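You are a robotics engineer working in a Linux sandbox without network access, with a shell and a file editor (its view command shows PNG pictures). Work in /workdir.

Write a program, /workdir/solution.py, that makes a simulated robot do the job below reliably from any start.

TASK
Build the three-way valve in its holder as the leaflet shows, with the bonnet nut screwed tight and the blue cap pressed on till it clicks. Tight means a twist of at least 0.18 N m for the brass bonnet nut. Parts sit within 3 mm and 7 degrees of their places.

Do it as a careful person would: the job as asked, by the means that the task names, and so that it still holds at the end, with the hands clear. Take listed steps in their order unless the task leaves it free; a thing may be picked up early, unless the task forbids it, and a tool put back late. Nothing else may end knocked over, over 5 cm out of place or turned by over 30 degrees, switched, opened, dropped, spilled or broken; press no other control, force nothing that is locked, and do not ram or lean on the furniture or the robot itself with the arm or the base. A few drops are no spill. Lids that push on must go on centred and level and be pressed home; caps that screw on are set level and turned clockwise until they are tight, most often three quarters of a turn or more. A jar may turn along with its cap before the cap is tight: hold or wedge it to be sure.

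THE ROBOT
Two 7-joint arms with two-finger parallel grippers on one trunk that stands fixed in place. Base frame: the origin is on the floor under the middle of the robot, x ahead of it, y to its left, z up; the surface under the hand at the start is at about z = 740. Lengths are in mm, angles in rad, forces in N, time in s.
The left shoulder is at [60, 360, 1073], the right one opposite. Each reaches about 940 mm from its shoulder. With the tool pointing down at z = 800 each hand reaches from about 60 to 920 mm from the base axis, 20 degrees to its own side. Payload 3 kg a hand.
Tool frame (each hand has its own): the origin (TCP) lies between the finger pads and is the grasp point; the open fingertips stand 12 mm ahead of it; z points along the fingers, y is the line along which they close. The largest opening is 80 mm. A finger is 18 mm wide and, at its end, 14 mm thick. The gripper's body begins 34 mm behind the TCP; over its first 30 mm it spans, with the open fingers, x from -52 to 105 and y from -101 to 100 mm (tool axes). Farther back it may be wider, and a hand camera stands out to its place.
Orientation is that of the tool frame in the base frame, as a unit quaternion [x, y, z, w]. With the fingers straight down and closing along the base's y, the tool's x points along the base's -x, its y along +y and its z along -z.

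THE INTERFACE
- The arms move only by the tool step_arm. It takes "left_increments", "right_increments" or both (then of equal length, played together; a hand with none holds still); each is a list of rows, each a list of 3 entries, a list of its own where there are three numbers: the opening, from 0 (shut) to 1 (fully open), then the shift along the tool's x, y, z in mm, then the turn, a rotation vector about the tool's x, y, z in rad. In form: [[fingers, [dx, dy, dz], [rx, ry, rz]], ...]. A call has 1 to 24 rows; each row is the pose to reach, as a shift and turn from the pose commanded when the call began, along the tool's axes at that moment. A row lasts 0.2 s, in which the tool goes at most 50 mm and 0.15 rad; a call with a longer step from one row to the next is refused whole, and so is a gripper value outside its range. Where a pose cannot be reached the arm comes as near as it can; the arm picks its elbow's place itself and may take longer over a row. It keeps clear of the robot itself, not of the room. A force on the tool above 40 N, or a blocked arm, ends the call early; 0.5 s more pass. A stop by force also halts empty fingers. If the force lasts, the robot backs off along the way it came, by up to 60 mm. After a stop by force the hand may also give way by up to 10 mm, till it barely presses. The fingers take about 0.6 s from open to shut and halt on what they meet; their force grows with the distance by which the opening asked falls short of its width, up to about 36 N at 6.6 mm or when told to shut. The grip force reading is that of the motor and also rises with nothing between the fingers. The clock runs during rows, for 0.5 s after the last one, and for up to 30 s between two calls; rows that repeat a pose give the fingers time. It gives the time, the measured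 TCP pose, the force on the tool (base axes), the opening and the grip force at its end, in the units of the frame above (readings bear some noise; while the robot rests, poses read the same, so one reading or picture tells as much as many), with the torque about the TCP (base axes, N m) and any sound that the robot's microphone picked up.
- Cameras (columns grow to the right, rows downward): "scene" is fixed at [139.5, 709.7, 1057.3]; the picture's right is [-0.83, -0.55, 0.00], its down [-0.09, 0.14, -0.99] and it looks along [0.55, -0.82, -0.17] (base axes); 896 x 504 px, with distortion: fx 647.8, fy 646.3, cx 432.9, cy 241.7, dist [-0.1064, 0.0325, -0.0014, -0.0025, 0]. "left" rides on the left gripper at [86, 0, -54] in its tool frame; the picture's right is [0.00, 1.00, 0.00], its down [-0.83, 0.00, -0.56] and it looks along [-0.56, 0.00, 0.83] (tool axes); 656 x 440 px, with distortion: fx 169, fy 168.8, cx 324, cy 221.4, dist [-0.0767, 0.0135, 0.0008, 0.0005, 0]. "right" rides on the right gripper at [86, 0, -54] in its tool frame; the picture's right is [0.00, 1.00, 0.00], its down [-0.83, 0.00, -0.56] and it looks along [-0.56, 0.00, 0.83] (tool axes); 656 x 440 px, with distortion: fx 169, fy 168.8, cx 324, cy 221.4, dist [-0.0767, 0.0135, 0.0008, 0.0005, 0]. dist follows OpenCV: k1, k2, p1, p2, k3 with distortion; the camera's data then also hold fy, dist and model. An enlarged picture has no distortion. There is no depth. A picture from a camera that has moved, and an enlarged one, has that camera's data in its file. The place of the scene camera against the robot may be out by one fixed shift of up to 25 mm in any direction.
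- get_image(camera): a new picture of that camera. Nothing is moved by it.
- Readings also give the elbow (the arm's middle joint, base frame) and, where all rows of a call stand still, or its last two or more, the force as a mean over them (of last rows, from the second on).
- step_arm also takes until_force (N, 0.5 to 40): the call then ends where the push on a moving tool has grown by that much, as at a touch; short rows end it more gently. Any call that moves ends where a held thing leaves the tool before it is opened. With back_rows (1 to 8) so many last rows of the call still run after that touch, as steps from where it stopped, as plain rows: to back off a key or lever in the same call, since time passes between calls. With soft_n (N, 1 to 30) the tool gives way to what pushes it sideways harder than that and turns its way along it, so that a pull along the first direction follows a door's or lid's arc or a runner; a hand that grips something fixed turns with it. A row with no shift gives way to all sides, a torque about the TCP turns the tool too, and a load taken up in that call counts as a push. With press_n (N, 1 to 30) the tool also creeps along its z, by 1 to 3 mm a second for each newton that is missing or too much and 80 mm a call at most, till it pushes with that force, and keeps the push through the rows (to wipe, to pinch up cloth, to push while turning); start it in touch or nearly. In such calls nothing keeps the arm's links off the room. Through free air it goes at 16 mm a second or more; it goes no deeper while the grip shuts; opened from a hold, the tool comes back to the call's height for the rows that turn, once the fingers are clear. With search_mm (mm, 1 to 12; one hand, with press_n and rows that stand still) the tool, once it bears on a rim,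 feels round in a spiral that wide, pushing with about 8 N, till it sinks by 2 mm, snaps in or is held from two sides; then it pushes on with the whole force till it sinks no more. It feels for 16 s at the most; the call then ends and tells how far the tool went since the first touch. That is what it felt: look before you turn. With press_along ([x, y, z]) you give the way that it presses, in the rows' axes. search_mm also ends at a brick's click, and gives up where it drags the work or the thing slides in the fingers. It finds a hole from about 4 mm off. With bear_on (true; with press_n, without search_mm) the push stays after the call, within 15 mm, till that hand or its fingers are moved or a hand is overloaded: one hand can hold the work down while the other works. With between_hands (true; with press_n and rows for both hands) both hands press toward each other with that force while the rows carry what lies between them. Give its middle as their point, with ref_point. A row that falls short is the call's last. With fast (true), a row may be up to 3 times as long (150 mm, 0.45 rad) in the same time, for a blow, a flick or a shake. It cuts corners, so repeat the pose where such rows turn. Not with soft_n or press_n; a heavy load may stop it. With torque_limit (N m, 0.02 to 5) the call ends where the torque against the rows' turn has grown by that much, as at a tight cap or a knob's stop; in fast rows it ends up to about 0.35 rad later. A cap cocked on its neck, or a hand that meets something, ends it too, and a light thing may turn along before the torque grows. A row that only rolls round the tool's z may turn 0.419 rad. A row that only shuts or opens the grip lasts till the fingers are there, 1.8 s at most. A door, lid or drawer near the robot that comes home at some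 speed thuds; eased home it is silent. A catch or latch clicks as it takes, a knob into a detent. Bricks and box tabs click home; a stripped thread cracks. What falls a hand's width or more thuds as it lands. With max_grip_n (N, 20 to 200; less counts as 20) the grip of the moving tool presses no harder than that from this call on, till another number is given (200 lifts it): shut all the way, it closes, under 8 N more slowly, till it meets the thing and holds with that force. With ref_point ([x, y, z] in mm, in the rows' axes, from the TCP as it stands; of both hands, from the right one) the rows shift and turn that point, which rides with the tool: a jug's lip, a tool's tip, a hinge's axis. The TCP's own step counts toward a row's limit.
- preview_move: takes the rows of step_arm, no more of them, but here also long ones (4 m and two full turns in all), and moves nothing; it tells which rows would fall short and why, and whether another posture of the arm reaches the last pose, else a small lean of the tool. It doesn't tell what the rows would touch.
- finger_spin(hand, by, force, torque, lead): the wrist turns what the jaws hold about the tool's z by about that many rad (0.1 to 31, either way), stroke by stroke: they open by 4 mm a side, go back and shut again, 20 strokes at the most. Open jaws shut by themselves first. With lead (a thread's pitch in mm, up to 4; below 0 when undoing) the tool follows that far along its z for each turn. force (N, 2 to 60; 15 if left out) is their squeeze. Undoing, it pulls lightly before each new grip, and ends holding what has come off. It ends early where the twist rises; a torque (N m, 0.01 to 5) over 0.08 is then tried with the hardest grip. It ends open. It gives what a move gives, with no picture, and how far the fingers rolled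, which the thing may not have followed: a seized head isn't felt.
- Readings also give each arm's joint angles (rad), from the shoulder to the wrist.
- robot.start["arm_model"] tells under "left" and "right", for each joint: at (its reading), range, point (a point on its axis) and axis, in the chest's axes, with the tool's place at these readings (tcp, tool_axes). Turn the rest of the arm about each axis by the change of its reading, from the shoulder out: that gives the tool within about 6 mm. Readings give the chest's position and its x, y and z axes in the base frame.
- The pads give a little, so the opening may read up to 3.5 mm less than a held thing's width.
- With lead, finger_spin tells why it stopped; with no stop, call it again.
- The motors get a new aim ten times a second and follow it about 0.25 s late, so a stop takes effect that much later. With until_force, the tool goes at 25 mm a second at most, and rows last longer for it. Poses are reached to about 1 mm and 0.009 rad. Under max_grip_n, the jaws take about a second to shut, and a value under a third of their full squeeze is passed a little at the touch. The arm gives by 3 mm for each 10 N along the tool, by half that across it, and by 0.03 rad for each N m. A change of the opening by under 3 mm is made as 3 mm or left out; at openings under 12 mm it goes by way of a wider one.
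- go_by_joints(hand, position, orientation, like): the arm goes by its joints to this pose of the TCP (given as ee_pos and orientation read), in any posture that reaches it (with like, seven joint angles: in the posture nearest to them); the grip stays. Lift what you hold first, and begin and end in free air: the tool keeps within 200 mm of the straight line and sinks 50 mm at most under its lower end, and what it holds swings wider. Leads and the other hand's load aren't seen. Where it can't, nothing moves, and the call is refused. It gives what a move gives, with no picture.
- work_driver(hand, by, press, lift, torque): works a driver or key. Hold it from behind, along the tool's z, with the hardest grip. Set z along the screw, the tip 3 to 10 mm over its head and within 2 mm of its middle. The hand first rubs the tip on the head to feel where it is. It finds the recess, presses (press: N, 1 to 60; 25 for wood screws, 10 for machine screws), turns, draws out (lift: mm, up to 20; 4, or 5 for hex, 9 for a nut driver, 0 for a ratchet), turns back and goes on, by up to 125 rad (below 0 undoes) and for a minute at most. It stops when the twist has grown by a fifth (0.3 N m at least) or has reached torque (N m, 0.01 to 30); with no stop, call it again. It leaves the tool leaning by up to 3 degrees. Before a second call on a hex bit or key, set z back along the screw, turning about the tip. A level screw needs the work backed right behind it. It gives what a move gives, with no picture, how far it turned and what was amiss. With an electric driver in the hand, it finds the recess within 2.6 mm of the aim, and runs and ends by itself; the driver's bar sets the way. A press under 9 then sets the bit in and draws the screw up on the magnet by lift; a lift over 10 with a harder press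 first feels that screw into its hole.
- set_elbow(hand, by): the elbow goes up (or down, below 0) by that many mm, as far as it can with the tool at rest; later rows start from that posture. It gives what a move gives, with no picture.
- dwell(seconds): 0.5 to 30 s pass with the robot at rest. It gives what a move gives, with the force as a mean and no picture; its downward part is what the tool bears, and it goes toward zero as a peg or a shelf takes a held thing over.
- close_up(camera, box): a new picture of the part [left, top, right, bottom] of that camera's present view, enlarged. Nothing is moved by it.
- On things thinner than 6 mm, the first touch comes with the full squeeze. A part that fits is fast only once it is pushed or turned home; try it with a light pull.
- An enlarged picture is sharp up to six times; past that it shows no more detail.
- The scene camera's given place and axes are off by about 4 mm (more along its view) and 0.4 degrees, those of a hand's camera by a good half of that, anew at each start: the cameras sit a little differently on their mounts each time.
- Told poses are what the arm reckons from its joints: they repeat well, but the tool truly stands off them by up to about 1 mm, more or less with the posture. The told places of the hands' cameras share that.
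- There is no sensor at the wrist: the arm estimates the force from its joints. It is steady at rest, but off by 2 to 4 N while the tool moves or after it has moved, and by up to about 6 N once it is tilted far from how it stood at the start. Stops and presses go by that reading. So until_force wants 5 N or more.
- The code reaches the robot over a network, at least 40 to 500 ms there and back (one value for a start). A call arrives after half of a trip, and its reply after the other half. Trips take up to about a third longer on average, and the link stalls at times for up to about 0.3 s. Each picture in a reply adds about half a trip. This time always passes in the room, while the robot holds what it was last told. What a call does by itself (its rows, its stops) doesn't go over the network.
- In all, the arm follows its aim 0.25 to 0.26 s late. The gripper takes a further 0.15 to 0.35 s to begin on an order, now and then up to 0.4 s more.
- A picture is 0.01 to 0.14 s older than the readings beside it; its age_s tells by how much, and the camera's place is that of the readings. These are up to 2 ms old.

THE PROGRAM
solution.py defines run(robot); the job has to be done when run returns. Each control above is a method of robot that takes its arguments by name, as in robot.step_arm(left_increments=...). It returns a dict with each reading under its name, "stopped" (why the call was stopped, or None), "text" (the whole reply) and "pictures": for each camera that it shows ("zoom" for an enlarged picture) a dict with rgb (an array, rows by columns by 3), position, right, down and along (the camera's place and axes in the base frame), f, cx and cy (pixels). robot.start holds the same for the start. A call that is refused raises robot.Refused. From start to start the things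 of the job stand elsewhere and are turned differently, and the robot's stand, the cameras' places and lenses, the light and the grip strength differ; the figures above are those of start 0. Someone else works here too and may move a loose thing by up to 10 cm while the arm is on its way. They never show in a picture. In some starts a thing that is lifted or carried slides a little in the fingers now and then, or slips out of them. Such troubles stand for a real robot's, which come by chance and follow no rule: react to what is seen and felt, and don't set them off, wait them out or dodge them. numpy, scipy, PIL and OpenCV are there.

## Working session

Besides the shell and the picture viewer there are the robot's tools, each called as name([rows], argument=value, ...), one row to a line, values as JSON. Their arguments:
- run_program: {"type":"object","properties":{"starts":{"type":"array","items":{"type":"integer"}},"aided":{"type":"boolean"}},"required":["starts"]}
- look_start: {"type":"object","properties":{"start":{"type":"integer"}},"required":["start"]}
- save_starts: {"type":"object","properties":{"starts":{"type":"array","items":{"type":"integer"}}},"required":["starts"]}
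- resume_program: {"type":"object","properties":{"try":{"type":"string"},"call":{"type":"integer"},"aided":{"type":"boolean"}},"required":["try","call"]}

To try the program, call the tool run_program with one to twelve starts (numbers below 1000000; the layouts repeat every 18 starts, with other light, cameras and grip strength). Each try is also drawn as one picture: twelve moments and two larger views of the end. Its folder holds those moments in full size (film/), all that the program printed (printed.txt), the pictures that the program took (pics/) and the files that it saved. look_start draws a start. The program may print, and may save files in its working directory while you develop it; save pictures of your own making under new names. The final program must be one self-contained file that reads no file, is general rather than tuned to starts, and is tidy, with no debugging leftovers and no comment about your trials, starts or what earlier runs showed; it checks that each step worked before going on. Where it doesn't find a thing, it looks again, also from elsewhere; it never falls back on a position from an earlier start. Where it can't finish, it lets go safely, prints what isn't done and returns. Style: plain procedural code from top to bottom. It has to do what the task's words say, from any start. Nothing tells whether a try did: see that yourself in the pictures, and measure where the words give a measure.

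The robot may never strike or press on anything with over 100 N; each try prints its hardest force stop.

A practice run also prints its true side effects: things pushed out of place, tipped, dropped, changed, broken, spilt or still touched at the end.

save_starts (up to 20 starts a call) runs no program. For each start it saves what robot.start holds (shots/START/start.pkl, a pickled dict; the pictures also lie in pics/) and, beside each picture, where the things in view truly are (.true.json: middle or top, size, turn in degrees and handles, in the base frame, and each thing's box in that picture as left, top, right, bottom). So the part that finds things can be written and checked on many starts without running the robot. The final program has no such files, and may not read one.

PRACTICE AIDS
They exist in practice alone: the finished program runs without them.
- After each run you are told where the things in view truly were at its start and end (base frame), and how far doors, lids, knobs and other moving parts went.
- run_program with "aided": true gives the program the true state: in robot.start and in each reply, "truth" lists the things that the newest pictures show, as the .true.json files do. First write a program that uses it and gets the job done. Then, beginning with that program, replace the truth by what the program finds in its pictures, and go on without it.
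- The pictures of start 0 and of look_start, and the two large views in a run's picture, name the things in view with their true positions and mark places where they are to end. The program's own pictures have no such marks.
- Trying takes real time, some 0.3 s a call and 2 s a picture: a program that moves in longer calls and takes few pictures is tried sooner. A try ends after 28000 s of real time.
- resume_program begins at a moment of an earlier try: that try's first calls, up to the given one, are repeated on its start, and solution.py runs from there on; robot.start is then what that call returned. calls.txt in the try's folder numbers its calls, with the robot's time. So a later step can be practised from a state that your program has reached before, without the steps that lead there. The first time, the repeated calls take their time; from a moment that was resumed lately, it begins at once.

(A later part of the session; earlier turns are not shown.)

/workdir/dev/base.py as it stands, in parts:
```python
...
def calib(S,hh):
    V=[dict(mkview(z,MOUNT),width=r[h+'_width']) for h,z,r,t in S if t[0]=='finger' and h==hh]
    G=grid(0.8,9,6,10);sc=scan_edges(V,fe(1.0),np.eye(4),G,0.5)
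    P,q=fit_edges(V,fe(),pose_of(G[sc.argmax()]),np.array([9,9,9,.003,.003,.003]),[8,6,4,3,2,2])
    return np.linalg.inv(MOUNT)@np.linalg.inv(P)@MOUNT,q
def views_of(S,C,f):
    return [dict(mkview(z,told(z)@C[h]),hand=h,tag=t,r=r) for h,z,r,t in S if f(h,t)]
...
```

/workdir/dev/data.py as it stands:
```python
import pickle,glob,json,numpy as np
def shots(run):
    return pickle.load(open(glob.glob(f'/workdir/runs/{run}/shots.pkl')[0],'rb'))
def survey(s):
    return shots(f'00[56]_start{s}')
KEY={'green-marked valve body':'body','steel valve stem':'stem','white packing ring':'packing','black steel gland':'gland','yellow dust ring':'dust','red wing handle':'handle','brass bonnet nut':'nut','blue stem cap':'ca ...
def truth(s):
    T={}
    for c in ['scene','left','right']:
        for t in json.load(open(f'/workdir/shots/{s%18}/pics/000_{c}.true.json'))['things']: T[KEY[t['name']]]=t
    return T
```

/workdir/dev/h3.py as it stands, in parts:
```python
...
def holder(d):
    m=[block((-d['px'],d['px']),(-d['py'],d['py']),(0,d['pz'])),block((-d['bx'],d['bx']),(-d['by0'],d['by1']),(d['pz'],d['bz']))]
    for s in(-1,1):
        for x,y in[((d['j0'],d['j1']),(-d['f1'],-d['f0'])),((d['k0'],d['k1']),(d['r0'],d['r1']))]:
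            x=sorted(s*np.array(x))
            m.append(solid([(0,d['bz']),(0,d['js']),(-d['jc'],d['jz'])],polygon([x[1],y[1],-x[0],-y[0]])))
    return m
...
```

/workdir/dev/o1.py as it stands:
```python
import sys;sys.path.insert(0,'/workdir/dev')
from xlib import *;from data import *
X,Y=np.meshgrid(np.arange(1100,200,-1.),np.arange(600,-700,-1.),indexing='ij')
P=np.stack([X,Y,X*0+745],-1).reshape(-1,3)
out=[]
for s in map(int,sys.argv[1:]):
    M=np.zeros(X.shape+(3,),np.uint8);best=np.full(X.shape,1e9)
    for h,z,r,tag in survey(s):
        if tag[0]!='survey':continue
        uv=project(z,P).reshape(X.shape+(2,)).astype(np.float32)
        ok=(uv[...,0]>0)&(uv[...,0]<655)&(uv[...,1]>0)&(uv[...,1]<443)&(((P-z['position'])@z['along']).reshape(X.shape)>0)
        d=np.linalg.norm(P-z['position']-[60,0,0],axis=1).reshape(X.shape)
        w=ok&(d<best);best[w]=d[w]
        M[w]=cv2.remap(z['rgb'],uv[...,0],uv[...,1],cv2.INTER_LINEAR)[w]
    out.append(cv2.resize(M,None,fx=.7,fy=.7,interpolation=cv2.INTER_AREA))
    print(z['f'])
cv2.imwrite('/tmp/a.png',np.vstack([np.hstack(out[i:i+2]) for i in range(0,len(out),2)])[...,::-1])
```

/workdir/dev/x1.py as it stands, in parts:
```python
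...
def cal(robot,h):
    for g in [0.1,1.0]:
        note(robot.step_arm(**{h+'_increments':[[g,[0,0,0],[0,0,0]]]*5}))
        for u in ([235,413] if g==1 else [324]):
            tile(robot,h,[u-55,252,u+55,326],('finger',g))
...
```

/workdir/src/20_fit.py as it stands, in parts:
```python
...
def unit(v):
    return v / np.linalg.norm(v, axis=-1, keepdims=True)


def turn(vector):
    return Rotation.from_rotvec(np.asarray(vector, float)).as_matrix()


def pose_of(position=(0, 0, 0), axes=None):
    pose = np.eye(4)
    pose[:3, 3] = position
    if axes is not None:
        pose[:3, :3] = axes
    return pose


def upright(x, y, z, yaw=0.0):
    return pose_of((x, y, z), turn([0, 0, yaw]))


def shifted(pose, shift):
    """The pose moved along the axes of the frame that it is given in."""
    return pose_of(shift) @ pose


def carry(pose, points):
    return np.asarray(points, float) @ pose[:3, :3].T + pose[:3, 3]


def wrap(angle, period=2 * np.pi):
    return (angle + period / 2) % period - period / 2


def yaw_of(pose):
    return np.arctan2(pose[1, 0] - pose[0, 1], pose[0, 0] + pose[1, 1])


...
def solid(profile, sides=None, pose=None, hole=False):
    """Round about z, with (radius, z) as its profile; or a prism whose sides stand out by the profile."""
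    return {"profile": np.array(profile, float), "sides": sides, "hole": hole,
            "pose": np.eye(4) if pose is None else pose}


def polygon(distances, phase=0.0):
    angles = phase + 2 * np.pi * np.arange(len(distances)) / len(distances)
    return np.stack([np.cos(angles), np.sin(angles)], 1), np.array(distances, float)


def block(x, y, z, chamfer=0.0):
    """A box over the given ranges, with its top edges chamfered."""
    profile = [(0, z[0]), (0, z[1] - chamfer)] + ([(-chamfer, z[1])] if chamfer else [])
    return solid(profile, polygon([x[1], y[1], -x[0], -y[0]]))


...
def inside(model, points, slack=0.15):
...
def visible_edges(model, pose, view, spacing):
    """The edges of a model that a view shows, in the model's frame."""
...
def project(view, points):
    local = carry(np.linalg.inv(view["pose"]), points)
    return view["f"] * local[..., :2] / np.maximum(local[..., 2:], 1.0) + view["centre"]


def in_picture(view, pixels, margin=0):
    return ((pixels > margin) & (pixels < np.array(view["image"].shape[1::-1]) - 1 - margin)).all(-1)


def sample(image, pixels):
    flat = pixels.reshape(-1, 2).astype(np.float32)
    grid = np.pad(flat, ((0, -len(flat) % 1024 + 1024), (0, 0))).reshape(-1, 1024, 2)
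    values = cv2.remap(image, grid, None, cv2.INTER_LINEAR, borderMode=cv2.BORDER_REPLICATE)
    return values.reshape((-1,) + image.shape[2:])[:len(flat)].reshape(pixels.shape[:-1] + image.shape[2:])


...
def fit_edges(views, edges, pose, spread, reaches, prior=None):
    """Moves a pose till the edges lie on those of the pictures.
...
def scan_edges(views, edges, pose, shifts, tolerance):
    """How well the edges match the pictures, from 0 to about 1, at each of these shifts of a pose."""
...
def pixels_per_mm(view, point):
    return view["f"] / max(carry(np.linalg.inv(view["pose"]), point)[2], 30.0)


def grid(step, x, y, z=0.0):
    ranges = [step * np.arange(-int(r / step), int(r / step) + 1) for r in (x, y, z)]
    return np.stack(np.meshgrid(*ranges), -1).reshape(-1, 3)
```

View /workdir/start0/pics/000_scene.png

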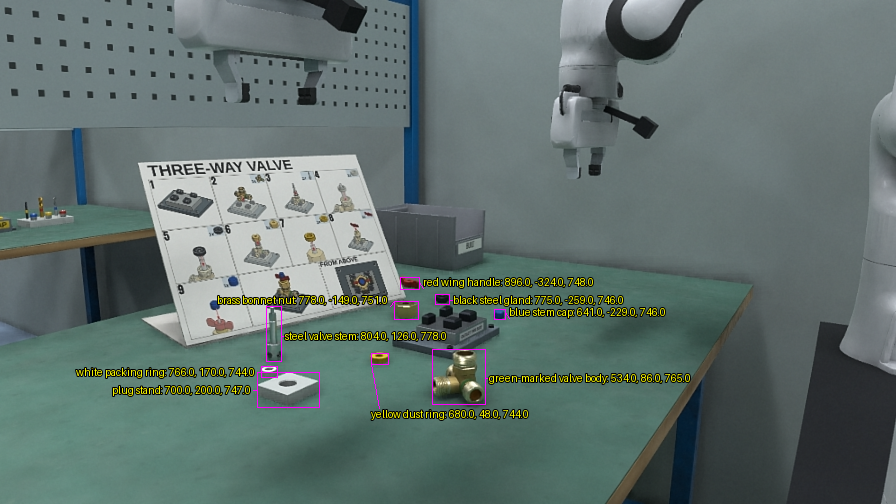

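```bash
cd /workdir/dev && python3 o1.py 0 4 14 9 && cat dims.py && python3 -c "
from data import *
for s in range(18):
    T=truth(s)
    print(s,' '.join('%s(%d,%d,%d)'%(k[:4],v['centre'][0],v['centre'][1],v['yaw']) for k,v in T.items()))
"
```

```text
962.8
962.8
962.8
962.8
from base import *
def allpts(model,eye,sp):
    P,T=[],[]
    for part in model:
        p,t=solid_edges(part,carry(np.linalg.inv(part['pose']),eye),sp)
        P.append(carry(part['pose'],p));T.append(t@part['pose'][:3,:3].T)
    return np.vstack(P),np.vstack(T)
def fitdims(fn,d0,V,pose,sp=0.613,reaches=(10,8,6,4,3,3,2,2),sd=1.0,yaw=True,vs=0.35,sz=0.5):
    names=list(d0);d=np.array([d0[k] for k in names],float)+1.234e-3;dd0=d.copy()
    nd=len(d);nv=len(V);pz=pose[2,3]
    off=np.zeros((nv,3))
    for reach in reaches:
        Js=[];gs=[];ws=[]
        for i,v in enumerate(V):
            Pv=shifted(pose,off[i]);eye=carry(np.linalg.inv(Pv),v['pose'][:3,3])
            m=fn(dict(zip(names,d)));p,t=allpts(m,eye,sp)
            ok=in_picture(v,project(v,carry(Pv,p)),3);ok[ok]=~hidden(m,p[ok],eye)
            px,n=projected_edges(v,Pv,p[ok],t[ok]);g,w=nearest_edges(v,px,n,reach)
            W=carry(Pv,p[ok]);sl=np.stack([((project(v,W+.01*a)-px)*n).sum(1)/.01 for a in np.eye(3)],1)
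            J=np.zeros((len(g),nd+4+3*nv))
            for k in range(nd):
                e=d.copy();e[k]+=1e-6;p2,_=allpts(fn(dict(zip(names,e))),eye,sp)
                if len(p2)==len(p): J[:,k]=(((p2-p)[ok]@Pv[:3,:3].T)*sl).sum(1)/1e-6
            J[:,nd:nd+3]=sl;J[:,nd+3]=np.cross(W-Pv[:3,3],sl)[:,2]*yaw;J[:,nd+4+3*i:nd+7+3*i]=sl
            Js.append(J);gs.append(g);ws.append(w)
        J=np.vstack(Js);g=np.concatenate(gs);w=np.concatenate(ws)
        K=np.r_[np.full(nd,1/sd**2),1e-3,1e-3,1/sz**2,1e-2,np.full(3*nv,1/vs**2)];o=np.r_[d-dd0,0,0,pose[2,3]-pz,0,off.ravel()]
        x=np.zeros(J.shape[1])
        for wd in(.6*reach,.4*reach,.25*reach):
            tr=.1*w/(1+((g-J@x)/max(wd,.5))**2)**2
            x=np.linalg.solve(J.T@(tr[:,None]*J)+np.diag(K),J.T@(tr*g)-K*o)
        d+=x[:nd];pose=pose_of(pose[:3,3]+x[nd:nd+3],turn([0,0,x[nd+3]])@pose[:3,:3]);off+=x[nd+4:].reshape(-1,3)
    D=dict(zip(names,[round(float(a),2) for a in d]))
    print(D,'\npose',pose[:3,3],np.degrees(yaw_of(pose)),'q',np.mean((w>0)&(abs(g-J@x)<1)))
    return D,pose,off
def draw(fn,D,V,pose,off,sp=1.0,**kw):
    o=[]
    for v,f in zip(V,off):
        P=shifted(pose,f);o.append(overlay(v,carry(P,visible_edges(fn(D),P,v,sp)[0]),**kw))
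    return o
def holder(d):
    m=[block((-d['px'],d['px']),(-d['py'],d['py']),(0,d['pz'])),block((-d['bx'],d['bx']),(-d['by0'],d['by1']),(d['pz'],d['bz']))]
    for s in(-1,1):
        x=sorted((s*d['j0'],s*d['j1']))
        for y in[(-d['f1'],-d['f0']),(d['r0'],d['r1'])]:
            m.append(solid([(0,d['bz']),(0,d['js']),(-d['jc'],d['jz'])],polygon([x[1],y[1],-x[0],-y[0]])))
    return m
0 body(534,86,141) stem(804,126,-88) pack(766,170,7) glan(775,-259,-145) dust(680,48,-59) hand(896,-324,165) nut(778,-149,55) cap(641,-229,50) stan(700,200,-90)
1 body(621,152,-5) stem(773,116,-98) pack(519,194,-170) glan(814,-18,107) dust(630,-131,-107) hand(725,-264,-78) nut(623,-57,-157) cap(730,143,143) stan(750,300,-90)
2 body(447,78,-9) stem(656,248,-96) pack(713,95,50) glan(744,238,11) dust(642,-104,-165) hand(521,-218,-68) nut(329,-198,-16) cap(405,-384,-117) stan(600,200,-90)
3 body(530,-2,-105) stem(799,53,4) pack(774,-1,164) glan(612,2,172) dust(597,-355,-137) hand(730,-62,-16) nut(826,-74,-110) cap(820,-226,-53) stan(700,150,-90)
4 body(783,343,-173) stem(793,106,41) pack(823,-19,151) glan(810,-106,97) dust(806,-226,146) hand(586,-261,-96) nut(565,-91,-17) cap(722,-182,91) stan(700,300,-90)
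5 body(796,10,34) stem(680,226,135) pack(657,-13,141) glan(533,-116,-24) dust(722,-268,97) hand(623,-299,73) nut(749,-135,-179) cap(596,-473,-102) stan(700,150,-90)
6 body(414,184,-85) stem(679,116,-101) pack(766,139,-162) glan(557,315,131) dust(471,29,-68) hand(666,-154,74) nut(589,-214,93) cap(596,-270,108) stan(600,200,-90) leaf(900,-203,-106)
7 body(734,22,-56) stem(652,269,-172) pack(723,251,-74) glan(554,186,164) dust(523,-40,-149) hand(796,-114,-47) nut(486,77,-39) cap(687,-78,168) stan(650,350,-90)
8 body(701,-42,106) stem(396,21,78) pack(654,60,-171) glan(541,-156,150) dust(752,93,-85) hand(742,-205,8) nut(640,-187,25) cap(445,-104,-19) stan(600,250,-90)
9 body(467,-130,-27) stem(840,94,49) pack(783,-36,90) glan(819,-111,8) dust(581,-214,59) hand(678,-235,-125) nut(739,75,42) cap(835,-237,-44) stan(700,200,-90)
10 body(647,150,138) stem(513,141,-40) pack(523,-106,32) glan(521,244,-53) dust(651,-297,51) hand(412,-161,93) nut(674,-135,1) cap(597,-328,63) stan(600,300,-90) leaf(902,60,-100)
11 body(730,168,-22) stem(528,138,20) pack(424,37,121) glan(693,-35,146) dust(744,24,169) hand(629,-183,-64) nut(462,-313,124) cap(430,-93,-163) stan(600,250,-90)
12 body(705,232,136) stem(527,188,166) pack(642,-9,-137) glan(499,119,139) dust(606,-127,-180) hand(580,-223,-68) nut(361,-98,-177) cap(720,103,96) stan(600,300,-90) leaf(886,34,-96)
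13 body(746,132,37) stem(477,121,-48) pack(444,-52,-101) glan(478,326,116) dust(625,-297,126) hand(465,-150,166) nut(749,19,7) cap(743,-61,126) stan(650,250,-90)
14 body(512,-55,-46) stem(518,38,96) pack(752,-39,36) glan(596,102,-114) dust(860,-35,-99) hand(681,-182,15) nut(741,-120,152) cap(855,-130,-176) stan(700,250,-90)
15 body(672,211,-36) stem(601,31,128) pack(516,255,119) glan(631,-117,112) dust(678,-238,-148) hand(784,-109,-176) nut(790,95,163) cap(723,-279,170) stan(750,300,-90)
16 body(751,-192,103) stem(634,227,117) pack(785,49,-151) glan(553,-58,-62) dust(798,-385,18) hand(872,-155,115) nut(630,-150,147) cap(743,85,100) stan(750,250,-90)
17 body(736,-192,180) stem(750,-32,6) pack(642,165,-142) glan(633,270,26) dust(816,-137,-37) hand(837,-332,61) nut(697,131,136) cap(696,-303,-154) stan(700,200,-90) leaf(968,5,-90)
```

View /tmp/a.png

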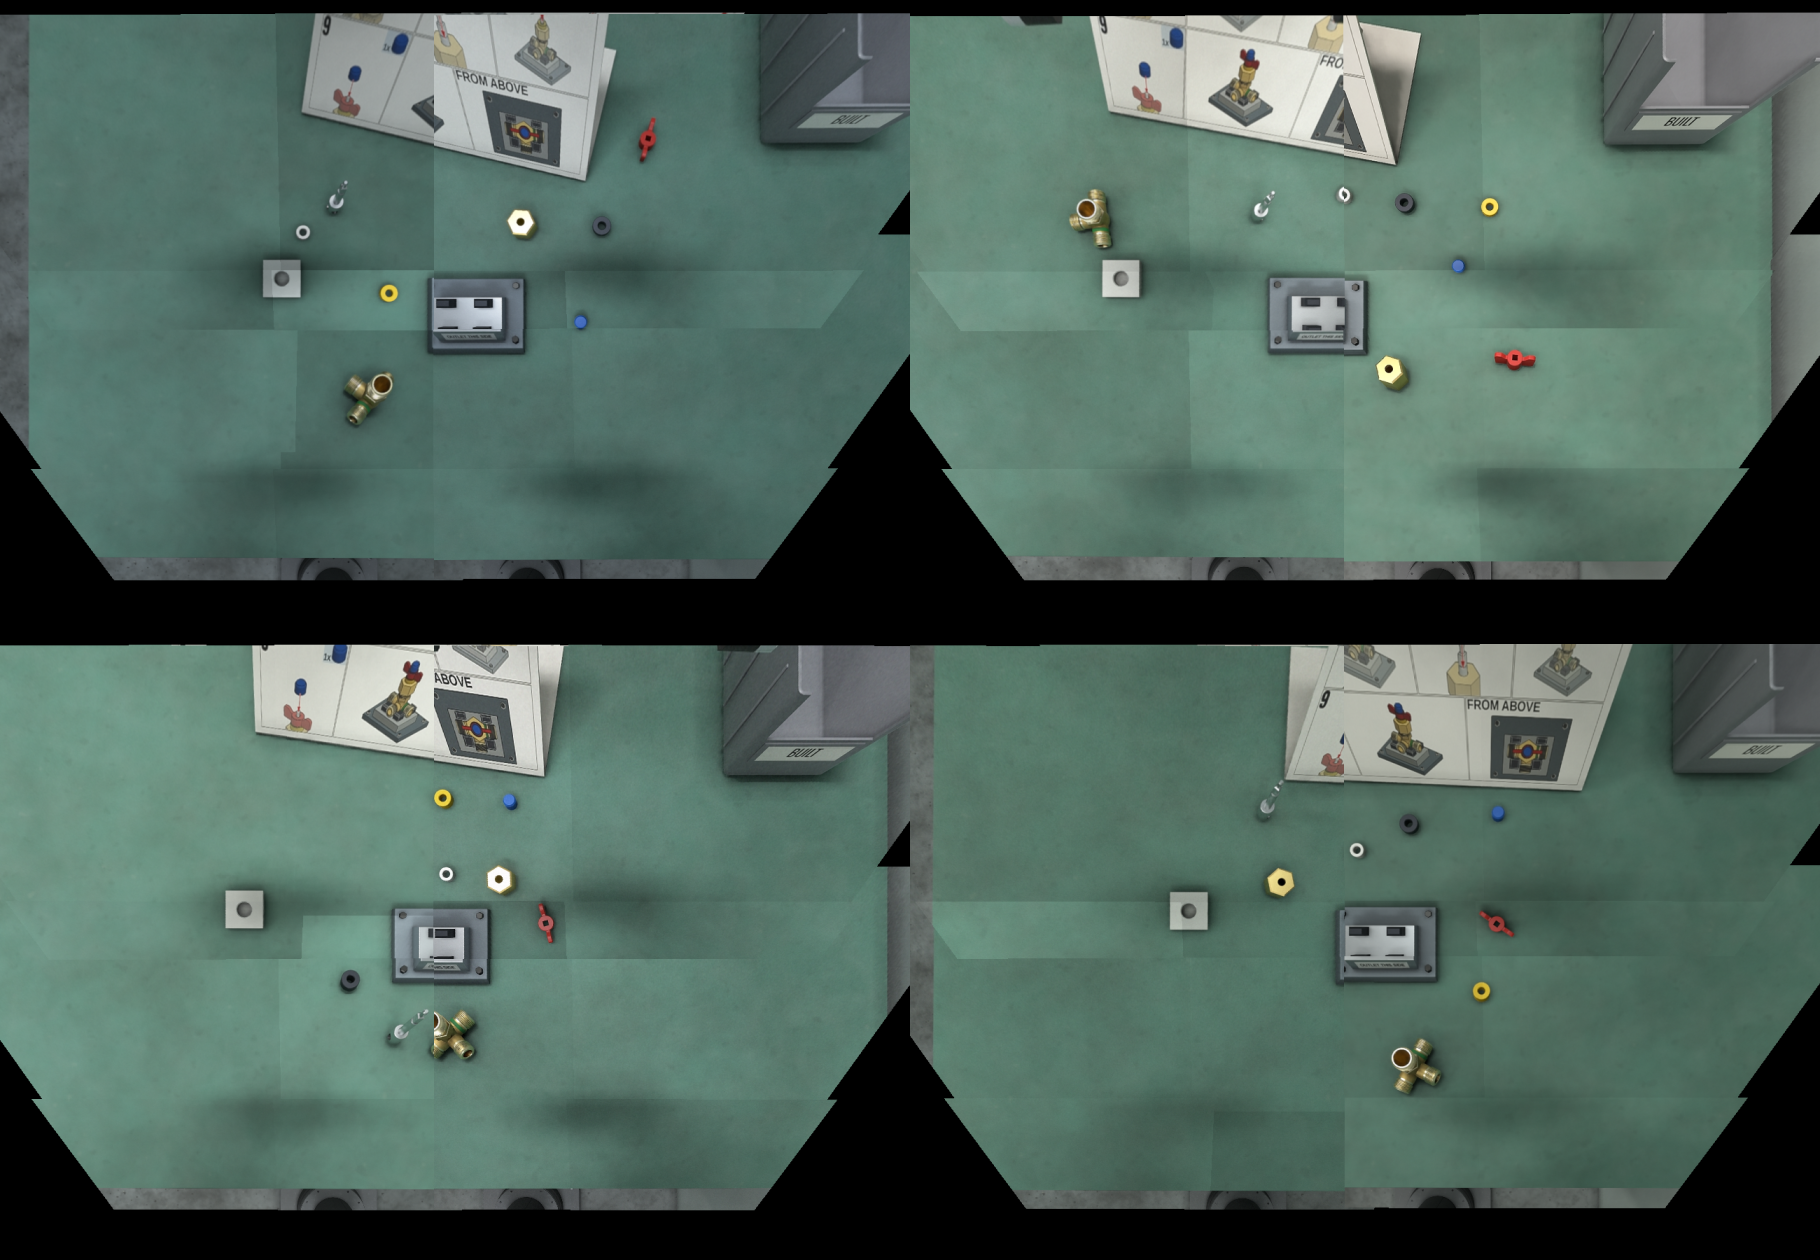

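```bash
cd /workdir && cat > src/25_models.py <<'EOF'
# ---------------------------------------------------------------- the things

def port_axis(azimuth, height):
    return upright(0, 0, height, azimuth) @ pose_of(axes=turn([0, np.pi / 2, 0]))


def ring(radius, bottom, top):
    return [solid([(radius, bottom + 0.3), (radius, top - 0.5), (radius - 0.5, top)]),
            solid([(5.3, 0), (5.3, top - 0.8), (6.1, top)], hole=True)]


def holder_model():
    model = [block((-70, 70), (-52, 52), (0, 11.7)), block((-46, 46), (-42, 26), (11.7, 30))]
    for side in (-1, 1):
        for x, y in (((12.4, 32), (-32, -12.4)), ((14.1, 34), (12.4, 24))):
            model.append(block(sorted(side * np.array(x)), y, (30, 44.5), 2.4))
    return model


def body_model():
    model = [solid([(13.8, 0.5), (13.8, 28)]), solid([(0, 28), (0, 35.2), (-0.8, 36)], polygon([13.75] * 6)),
             solid([(12.5, 36), (12.5, 39.2)]), solid([(14, 39.2), (14, 48.6), (12.2, 50.5)]),
             solid([(9.9, 20), (9.9, 49.8), (10.6, 50.5)], hole=True)]
    for azimuth in PORTS:
        axis = port_axis(azimuth, 12)
        model += [solid([(10.6, 8), (10.6, 24.4)], pose=axis), solid([(11.8, 24.4), (11.8, 36), (9.9, 38)], pose=axis),
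                  solid([(7.6, 25), (7.6, 38)], pose=axis, hole=True)]
    return model


def stem_model():
    return [solid([(9.6, 0.5), (9.6, 23), (9, 23.6)]), solid([(5, 23.6), (5, 53.6), (4.2, 54.5)]),
            solid([(0, 54.5), (0, 65.4), (-0.9, 66.3)], polygon([3.5] * 4)),
            solid([(2.3, 66.3), (2.3, 72), (2.8, 73), (2.8, 74.5), (1.7, 76)])]


def handle_model():
    model = [solid([(10.6, 0.3), (10.6, 10), (10.1, 10.5)]), solid([(0, 0), (0, 10.5)], polygon([3.7] * 4), hole=True)]
    for side in (-1, 1):
        model += [block(sorted(side * np.array([9.5, 19])), (-2.5, 2.5), (1, 10.5)),
                  block(sorted(side * np.array([19, 28])), (-2.5, 2.5), (1, 15.5))]
    return model


MODELS = {
    "holder": holder_model(),
    "stand": [block((-26, 26), (-26, 26), (0, 14)), solid([(10.3, 2), (10.3, 14)], hole=True)],
    "body": body_model(),
    "stem": stem_model(),
    "packing": ring(9.6, 0, 8),
    "gland": ring(13, 4, 12) + [solid([(9.5, 0), (9.5, 4.3)])],
    "nut": [solid([(0, 0), (0, 20.3), (-1.7, 22)], polygon([17] * 6)), solid([(5.6, 18), (5.6, 22)], hole=True)],
    "dust": ring(12, 0, 8),
    "handle": handle_model(),
    "cap": [solid([(9, 0), (9, 9.7), (7.5, 12)])],
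}
EOF
cat >> dev/base.py <<'EOF'
PORTS=(0,-np.pi/2,np.pi)
exec(open('/workdir/src/25_models.py').read())
def true_pose(n,t):
    c=t['centre'];P=upright(c[0],c[1],740,np.radians(t['yaw']))
    return P@upright(0,12,0) if n=='body' else P
EOF
cat > dev/c1.py <<'EOF'
from base import *
import time
def tone(v):
    l=np.log(v['image']+6)
    t=np.dstack([l[...,1]-l[...,0],l[...,1]-l[...,2],l.mean(2)])
    s=t[::4,::4].reshape(-1,3);g=s[(s[:,0]>0.1)&(s[:,0]<.6)]
    ref=np.median(g,0)
    return t-ref,ref
R={}
CAL={}
for s in range(18):
    S=survey(s);T=truth(s);C={};
    for h in['left','right']:
        C[h],q=calib(S,h)
    CAL[s]=C
    V=views_of(S,C,lambda h,t:t[0]=='survey');refs=[]
    for v in V:
        t,ref=tone(v);refs.append(ref)
        for n in T:
            if n=='leaflet':continue
            P=true_pose(n,T[n])
            if not in_picture(v,project(v,P[:3,3]),40):continue
            G=grid(2.,40,40,80);G=G[G[:,2]>0];G=G[inside(MODELS[n],G,1.)]
            px=project(v,carry(P,G));px=px[in_picture(v,px)]
            R.setdefault(n,[]).append(np.percentile(sample(t,px),[20,50,80],axis=0))
    refs=np.array(refs);print(s,refs.min(0),refs.max(0))
pickle.dump(CAL,open('/tmp/cal.pkl','wb'))
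for n,r in R.items():
    r=np.array(r);print(n,len(r),'median feature min/med/max');print(np.percentile(r[:,1],[0,5,50,95,100],axis=0).T)
EOF
cd dev && time python3 c1.py
```

```text
0 [0.3   0.063 4.478] [0.327 0.073 4.709]
1 [0.269 0.081 4.376] [0.321 0.109 4.594]
2 [0.258 0.159 4.428] [0.296 0.182 4.88 ]
3 [0.25  0.168 4.344] [0.313 0.184 4.852]
4 [0.244 0.11  4.614] [0.288 0.132 4.907]
5 [0.265 0.101 4.567] [0.298 0.131 4.858]
6 [0.308 0.084 4.343] [0.337 0.105 4.943]
7 [0.29  0.119 4.306] [0.343 0.181 4.671]
8 [0.248 0.138 4.38 ] [0.299 0.156 4.661]
9 [0.281 0.122 4.476] [0.322 0.132 4.742]
10 [0.258 0.123 4.237] [0.315 0.176 4.73 ]
11 [0.268 0.124 4.428] [0.316 0.155 4.721]
12 [0.26  0.146 4.387] [0.282 0.166 4.786]
13 [0.323 0.081 4.344] [0.401 0.115 4.618]
14 [0.276 0.096 4.561] [0.303 0.114 4.903]
15 [0.19  0.1   4.377] [0.281 0.172 4.687]
16 [0.273 0.108 4.279] [0.321 0.139 4.642]
17 [0.268 0.09  4.485] [0.305 0.122 4.985]
dust 41 median feature min/med/max
[[-0.459 -0.451 -0.43  -0.398 -0.36 ]
 [ 0.62   0.797  1.11   1.419  1.423]
 [-0.529 -0.341  0.162  0.297  0.362]]
stem 41 median feature min/med/max
[[-0.227 -0.217 -0.053  0.014  0.03 ]
 [-0.11  -0.1   -0.027  0.003  0.003]
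 [-0.263 -0.244 -0.128  0.169  0.237]]
packing 38 median feature min/med/max
[[-0.289 -0.281 -0.263 -0.242 -0.226]
 [-0.108 -0.099 -0.079 -0.056 -0.036]
 [-0.152 -0.046  0.474  0.784  0.828]]
nut 43 median feature min/med/max
[[-0.409 -0.4   -0.37  -0.261 -0.245]
 [-0.123 -0.084  0.355  0.438  0.456]
 [-0.31  -0.288  0.38   0.823  1.045]]
gland 40 median feature min/med/max
[[-0.231 -0.225 -0.21  -0.182 -0.17 ]
 [-0.19  -0.187 -0.173 -0.158 -0.143]
 [-1.124 -1.037 -0.56  -0.207 -0.132]]
handle 33 median feature min/med/max
[[-1.458 -1.431 -1.237 -0.878 -0.835]
 [-0.1   -0.094 -0.017  0.033  0.046]
 [-1.11  -1.012 -0.283  0.225  0.273]]
body 32 median feature min/med/max
[[-0.359 -0.352 -0.316 -0.266 -0.255]
 [ 0.232  0.252  0.324  0.412  0.44 ]
 [-0.493 -0.442 -0.197  0.003  0.01 ]]
cap 31 median feature min/med/max
[[ 0.04   0.062  0.349  0.496  0.51 ]
 [-0.724 -0.72  -0.68  -0.572 -0.55 ]
 [-0.827 -0.488 -0.128  0.169  0.192]]
stand 29 median feature min/med/max
[[-0.27  -0.27  -0.26  -0.252 -0.25 ]
 [-0.099 -0.086 -0.082 -0.072 -0.067]
 [ 0.179  0.395  0.58   0.646  0.654]]
real	0m31.924s
user	0m43.953s
sys	0m1.722s
```

```bash
cd /workdir && cat > src/10_const.py <<'EOF'
"""Builds the three-way valve in its holder.

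The hand cameras are calibrated on the fingers, and all things are located by fitting solid models to the
edges in the pictures. Each part is measured on the table, in the hand and in its place.
Lengths are in mm, angles in rad, forces in N; poses are 4 x 4 matrices.
"""
import cv2
import numpy as np
from scipy import ndimage
from scipy.spatial.transform import Rotation

TABLE = 740.0
EDGE_CONTRAST = 0.03
PORTS = (0, -np.pi / 2, np.pi)
ORDER = ("body", "stem", "packing", "gland", "nut", "dust", "handle", "cap")

# The map of the table: its cells' size and middles.
CELL = 2.0
MAP_X, MAP_Y = np.meshgrid(np.arange(200, 1100, CELL), np.arange(-650, 650, CELL), indexing="ij")

# For each thing: its turn of symmetry, its radius, the height of its most telling face, and the ranges of its
# colour against that of the table (log green/red, log green/blue, log brightness).
LOOKS = {
    "holder": (2 * np.pi, 60, 15, [(-0.4, -0.1), (-0.3, 0.0), (-3, 3)]),
    "stand": (np.pi / 2, 28, 14, [(-0.35, -0.17), (-0.16, 0.02), (0.05, 3)]),
    "body": (2 * np.pi, 26, 20, [(-0.7, -0.15), (0.12, 0.65), (-3, 3)]),
    "stem": (np.pi / 2, 9, 22, [(-0.35, -0.12), (-0.2, 0.02), (-0.3, 3)]),
    "packing": (0, 10, 7, [(-0.35, -0.17), (-0.16, 0.02), (-0.1, 3)]),
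    "gland": (0, 13, 10, [(-0.32, -0.12), (-0.3, -0.08), (-3, 0.05)]),
    "nut": (np.pi / 3, 18, 18, [(-0.6, -0.18), (-0.15, 0.65), (-3, 3)]),
    "dust": (0, 12, 7, [(-0.7, -0.25), (0.6, 3), (-3, 3)]),
    "handle": (np.pi, 14, 9, [(-3, -0.65), (-0.3, 0.25), (-3, 3)]),
    "cap": (0, 9, 9, [(-0.15, 1), (-3, -0.4), (-3, 3)]),
}
EOF
cat > src/30_find.py <<'EOF'
# ---------------------------------------------------------------- finding things

def tones(view):
    """The picture's colours against that of the table."""
    if "tones" not in view:
        logs = np.log(view["image"] + 6)
        both = np.dstack([logs[..., 1] - logs[..., 0], logs[..., 1] - logs[..., 2], logs.mean(2)])
        spots = both[::4, ::4].reshape(-1, 3)
        green = spots[(spots[:, 0] > 0.17) & (spots[:, 0] < 0.5) & (spots[:, 1] > 0.02) & (spots[:, 1] < 0.25)]
        view["tones"] = both - (np.median(green, 0) if len(green) > 200 else np.array([0.29, 0.12, 4.6], np.float32))
    return view["tones"]


def coloured(view, ranges):
    low, high = np.array(ranges, float).T
    return cv2.inRange(tones(view), low, high).astype(np.float32) / 255


def on_map(views, ranges, height):
    """For each view, which cells of the map it shows at this height, and which of them have the colour."""
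    cells = np.dstack([MAP_X, MAP_Y, np.full(MAP_X.shape, TABLE + height)])
    for view in views:
        pixels = project(view, cells)
        shown = in_picture(view, pixels)
        yield shown, shown * cv2.remap(coloured(view, ranges), pixels.astype(np.float32), None, cv2.INTER_LINEAR)


def bare_table(views):
    bare = np.zeros(MAP_X.shape, bool)
    for _, green in on_map(views, [(-0.11, 0.11), (-0.08, 0.08), (-1.2, 0.7)], 0):
        bare |= green > 0.5
    return ndimage.binary_opening(bare, np.ones((3, 3)))


def furniture_heights(bare):
    """The heights of large things such as the leaflet, which rise steeply from their near edge."""
    large = ndimage.binary_opening(~np.pad(bare, 80, "edge"), np.ones((11, 11)))
    labels, count = ndimage.label(large)
    areas = np.bincount(labels.ravel()) * CELL ** 2
    large = (large & (areas[labels] > 35000))[80:-80, 80:-80] & (np.cumsum(bare, 0) > 20)
    depth = np.cumsum(large, 0) * CELL
    return large * np.minimum(10 + 2 * ndimage.maximum_filter1d(depth, 41, 1), 270)


def colour_peaks(views, name, allowed, count):
    """The likeliest places of a thing by its colour and size."""
    _, radius, height, ranges = LOOKS[name]
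    shown, hits = map(sum, zip(*on_map(views, ranges, height)))
    share = (hits / np.maximum(shown, 1)).astype(np.float32)
    blurred = [cv2.GaussianBlur(share, (0, 0), k * radius / CELL) for k in (0.6, 1.3)]
    score = (blurred[0] - blurred[1]) * allowed
    peaks = np.flatnonzero((score == ndimage.maximum_filter(score, int(2 * radius / CELL))) & (score > 0.04))
    peaks = peaks[np.argsort(-score.flat[peaks])][:count]
    return [(np.array([MAP_X.flat[k], MAP_Y.flat[k], TABLE]), score.flat[k]) for k in peaks]


def model_edges(model, spacing):
    return lambda view, pose: visible_edges(model, pose, view, spacing)


def refine(views, model, pose, spread, reach, prior=None):
    """Fits a model from a pose that is within about reach (mm) of the truth."""
    scale = np.mean([pixels_per_mm(view, pose[:3, 3]) for view in views])
    reaches = np.maximum(np.array([1, 0.8, 0.6, 0.4, 0.3, 0.2]) * reach * scale, 2)
    return fit_edges(views, model_edges(model, max(0.6, 3 / scale)), pose, np.array(spread, float), reaches, prior)


def best_match(views, model, poses, shifts, tolerance):
    scores = np.array([scan_edges(views, model_edges(model, 2 * tolerance), pose, shifts, tolerance)
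                       for pose in poses])
    which, shift = np.unravel_index(scores.argmax(), scores.shape)
    return shifted(poses[which], shifts[shift])


def showing(views, point, count=3):
    """The sharpest of the views that show a point."""
    views = [view for view in views if in_picture(view, project(view, point), 12)]
    return sorted(views, key=lambda view: -pixels_per_mm(view, point))[:count]


def match_standing(views, name, point):
    """The pose of a thing that stands on the table near a point, and how well it matches."""
    period, radius = LOOKS[name][:2]
    views = showing(views, point + [0, 0, LOOKS[name][2]])
    if not views:
        return pose_of(point), 0.0
    yaws = np.arange(0, period + 1e-3, np.radians(7.5 if name == "holder" else 12))
    tolerance = 0.6 + radius / 30
    span = 3 + 0.45 * radius if name != "holder" else 14
    pose = best_match(views, MODELS[name], [upright(*point, yaw) for yaw in yaws], grid(tolerance, span, span), tolerance)
    return refine(views, MODELS[name], pose, [9, 9, 0.6, 0, 0, 0.3 * bool(period)], 2 * tolerance)


def search(views, name, allowed):
    """The best match of a thing in these views, as a pose and its quality."""
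    best = None, 0.0
    for point, colour in colour_peaks(views, name, allowed, 4):
        pose, share = match_standing(views, name, point)
        if DEBUG: print('   ', name, point[:2], round(float(colour), 2), pose[:3, 3].round(1), round(share, 2))
        if share > best[1]:
            best = pose, share
    return best
EOF
cat > dev/base.py <<'EOF'
import sys;sys.path.insert(0,'/workdir/dev')
from data import *
DEBUG=False
for f in sorted(glob.glob('/workdir/src/[1-8]*.py')): exec(compile(open(f).read(),f,'exec'))
np.set_printoptions(precision=3,suppress=True,linewidth=170)
_a=np.radians(34.25)
MOUNT=pose_of([85.3,0,-55],np.array([[0,1,0],[-np.cos(_a),0,-np.sin(_a)],[-np.sin(_a),0,np.cos(_a)]]).T)
def told(z):
    C=np.stack([z['right'],z['down'],z['along']],1)
    return pose_of(z['position'],Rotation.from_matrix(C).as_matrix())
def mkview(z,pose,covers=()):
    return dict(pose=pose,f=z['f'],centre=np.array([z['cx'],z['cy']]),image=cv2.GaussianBlur(z['rgb'].astype(np.float32),(0,0),0.7),covers=list(covers),rgb=z["rgb"],fields={})
def overlay(view,pts,k=1,gain=1.0,im=None,col=(255,0,255)):
    if im is None:
        im=np.clip(255*(view['image']/255)**(1/gain),0,255).astype(np.uint8)
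        im=cv2.resize(im,None,fx=k,fy=k,interpolation=cv2.INTER_CUBIC)
    for u,v in project(view,pts):
        if abs(u)<5000 and abs(v)<5000: cv2.circle(im,(int(round(((u+.5)*k-.5)*16)),int(round(((v+.5)*k-.5)*16))),10,col,-1,cv2.LINE_AA,4)
    return im
def show(ims,cols=3,out='/tmp/a.png'):
    h=max(i.shape[0] for i in ims);w=max(i.shape[1] for i in ims)
    M=np.zeros((h*((len(ims)+cols-1)//cols),w*cols,3),np.uint8)
    for k,i in enumerate(ims): M[k//cols*h:k//cols*h+i.shape[0],k%cols*w:k%cols*w+i.shape[1]]=i
    cv2.imwrite(out,M[...,::-1])
def views_of(S,C,f):
    return [dict(mkview(z,told(z)@C[h]),hand=h,tag=t,r=r) for h,z,r,t in S if f(h,t)]
def ray(v,uv):
    d=v['pose'][:3,:3]@np.r_[(np.array(uv)-v['centre'])/v['f'],1];return v['pose'][:3,3],unit(d)
def onz(v,uv,z):
    o,d=ray(v,uv);return o+d*(z-o[2])/d[2]
def true_pose(n,t):
    c=t['centre'];P=upright(c[0],c[1],740,np.radians(t['yaw']))
    return P@upright(0,12,0) if n=='body' else P
EOF
cp /tmp/cal.pkl dev/cal.pkl
cat > dev/s1.py <<'EOF'
from base import *
import base,time
base.DEBUG=len(sys.argv)<4
CAL=pickle.load(open('cal.pkl','rb'))
ims=[]
for s in map(int,sys.argv[1:]):
    S=survey(s);T=truth(s);t0=time.time()
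    V=views_of(S,CAL[s],lambda h,t:t[0]=='survey')
    bare=bare_table(V);Hh=furniture_heights(bare)
    ims.append(np.dstack([Hh*.9,bare*120,0*Hh]).astype(np.uint8)[::-1,::-1])
    allowed=(Hh==0)&(np.cumsum(bare,0)>0)
    out=[]
    for n in ['holder','stand','body','nut','handle','dust','cap','gland','packing','stem']:
        P,q=search(V,n,allowed)
        if P is None: out.append(n+' NONE');continue
        loc=carry(np.linalg.inv(P),np.dstack([MAP_X,MAP_Y,MAP_X*0+740]))
        allowed&=~((abs(loc[...,0])<72)&(abs(loc[...,1])<54)) if n=='holder' else np.hypot(loc[...,0],loc[...,1])>LOOKS[n][1]+4
        if n in T:
            Q=true_pose(n,T[n]);e=np.linalg.norm((P-Q)[:2,3]);ey=np.degrees(wrap(yaw_of(P)-yaw_of(Q),LOOKS[n][0] or 1e-9))
            out.append('%s %.2f %.1f/%.0f%s'%(n[:4],q,e,ey,' !!!' if e>3 else ''))
        else: out.append('%s %.2f %s %.1f'%(n[:4],q,P[:3,3].round(1),np.degrees(yaw_of(P))))
    print(s,' '.join(out),'t%.0f'%(time.time()-t0))
show([cv2.resize(i,None,fx=.5,fy=.5) for i in ims],5)
EOF
cd dev && python3 s1.py 0 14
```

```text
    holder [648. -78.] 0.49 [650.  -79.3 739.5] 0.76
    holder [698. 196.] 0.25 [699.5 189.2 740. ] 0.16
    holder [566. 568.] 0.22 [559.2 558.8 740. ] 0.18
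    holder [1002.  164.] 0.19 [992.8 151.4 740. ] 0.17
    stand [698. 200.] 0.37 [700.1 199.2 740.1] 0.84
    stand [ 848. -220.] 0.23 [ 864.4 -220.6  740. ] 0.24
    stand [882. -76.] 0.2 [895.2 -79.5 740. ] 0.2
    stand [ 302. -400.] 0.2 [ 294.3 -408.1  740. ] 0.1
    body [528.  80.] 0.34 [526.1  76.4 740.8] 0.61
    body [ 774. -152.] 0.24 [ 772.7 -152.1  740. ] 0.14
    body [926. 112.] 0.05 [912.5 113.5 740.1] 0.19
    body [1044. -384.] 0.05 [1030.9 -370.7  740. ] 0.34
    nut [ 778. -150.] 0.46 [ 778.  -147.8  740. ] 0.43
    nut [500. 564.] 0.36 [510.6 558.7 740. ] 0.16
    nut [1046.  568.] 0.3 [1051.2  559.4  740. ] 0.2
    nut [ 302. -458.] 0.27 [ 291.1 -457.4  740. ] 0.05
    handle [ 894. -322.] 0.44 [ 898.1 -324.   740. ] 0.78
    handle [1074. -422.] 0.05 [1074. -422.  740.] 0.0
    dust [678.  48.] 0.45 [679.9  49.1 740. ] 0.6
    dust [550. 128.] 0.1 [547.7 127.5 740. ] 0.22
    cap [ 640. -228.] 0.48 [ 641.3 -228.9  740.1] 0.89
    cap [994. 166.] 0.11 [996.8 172.6 740. ] 0.16
    cap [1042.  160.] 0.04 [1045.   165.9  740. ] 0.24
    gland [488. 568.] 0.36 [481.4 566.5 740. ] 0.26
    gland [ 776. -260.] 0.34 [ 776.  -259.2  740. ] 0.76
    gland [1060.  568.] 0.28 [1060.  568.  740.] 0.0
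    gland [302. 440.] 0.23 [298.  437.9 740. ] 0.1
    packing [490. 568.] 0.37 [485.4 568.1 740. ] 0.25
    packing [712. 568.] 0.3 [713.  568.5 740. ] 0.2
    packing [766. 170.] 0.3 [766.6 169.3 740.1] 0.49
    packing [802. 568.] 0.29 [795.7 574.1 740. ] 0.14
    stem [802. 126.] 0.41 [803.  125.6 740.1] 0.59
    stem [474. 550.] 0.35 [471.6 549.3 740. ] 0.18
    stem [ 302. -468.] 0.33 [ 298.5 -461.3  740. ] 0.09
    stem [302. 436.] 0.32 [298.5 435.5 740. ] 0.15
0 hold 0.76 [650.  -79.3 739.5] -90.0 stan 0.84 0.8/0 body 0.61 0.5/0 nut 0.43 1.2/1 hand 0.78 2.1/-0 dust 0.60 1.2/-0 cap 0.89 0.3/0 glan 0.76 1.0/0 pack 0.49 0.9/0 stem 0.59 1.1/7 t37
    holder [648. -30.] 0.48 [650.  -29.3 740.3] 0.75
    holder [648. 618.] 0.33 [654.2 628.4 740. ] 0.24
    holder [992. 618.] 0.29 [994.3 627.2 740. ] 0.25
    holder [696. 248.] 0.25 [705.7 263.1 739.9] 0.17
    stand [700. 250.] 0.37 [699.8 249.7 740.2] 0.76
    stand [ 898. -154.] 0.24 [ 914.2 -167.   740. ] 0.24
    stand [ 302. -270.] 0.22 [ 294.3 -255.5  740. ] 0.17
    stand [302. 414.] 0.22 [294.7 399.5 740. ] 0.11
    body [512. -48.] 0.38 [520.2 -46.3 741. ] 0.72
    body [ 736. -118.] 0.32 [ 735.5 -122.4  740.1] 0.17
    body [946. 176.] 0.05 [954.6 162.5 740. ] 0.29
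    nut [ 740. -120.] 0.46 [ 740.7 -120.1  740.5] 0.62
    nut [570. 610.] 0.34 [561.5 605.  740. ] 0.24
    nut [806. 612.] 0.33 [806.7 609.9 740. ] 0.23
    nut [1046.  614.] 0.3 [1046.  614.  740.] 0.0
    handle [ 682. -180.] 0.41 [ 681.2 -180.8  740.3] 0.57
    dust [860. -34.] 0.44 [860.3 -33.9 740.2] 0.62
    dust [540. -90.] 0.1 [541.3 -86.3 740. ] 0.39
    dust [540. -14.] 0.05 [541.4 -15.3 740. ] 0.35
    cap [ 854. -130.] 0.5 [ 855.3 -129.2  740. ] 0.62
    cap [1072.  242.] 0.16 [1072.  242.  740.] 0.0
    cap [1018.  240.] 0.14 [1019.9  235.4  740. ] 0.31
    gland [598. 104.] 0.39 [596.4 102.5 740.4] 0.69
    gland [796. 618.] 0.33 [799.5 626.9 740. ] 0.3
    gland [566. 618.] 0.28 [559.4 614.6 740. ] 0.26
    gland [1060.  618.] 0.22 [1060.  618.  740.] 0.0
    packing [622. 618.] 0.3 [627.7 616.6 740. ] 0.39
    packing [748. -36.] 0.3 [752.  -38.4 740.2] 0.52
    packing [928. 618.] 0.29 [924.8 617.5 740. ] 0.37
    packing [848. 618.] 0.28 [841.2 626.7 740. ] 0.32
    stem [516.  38.] 0.4 [517.7  37.8 740. ] 0.62
    stem [784. 600.] 0.36 [781.2 598.6 740. ] 0.19
    stem [546. 596.] 0.35 [540.1 595.  740. ] 0.19
    stem [ 910. -438.] 0.35 [ 916.9 -431.5  740. ] 0.31
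14 hold 0.75 [650.  -29.3 740.3] -90.0 stan 0.76 0.4/-0 body 0.72 0.6/-0 nut 0.62 0.3/-0 hand 0.57 1.2/1 dust 0.62 1.1/0 cap 0.62 0.8/-0 glan 0.69 0.7/0 pack 0.52 0.6/0 stem 0.62 0.4/2 t37
```

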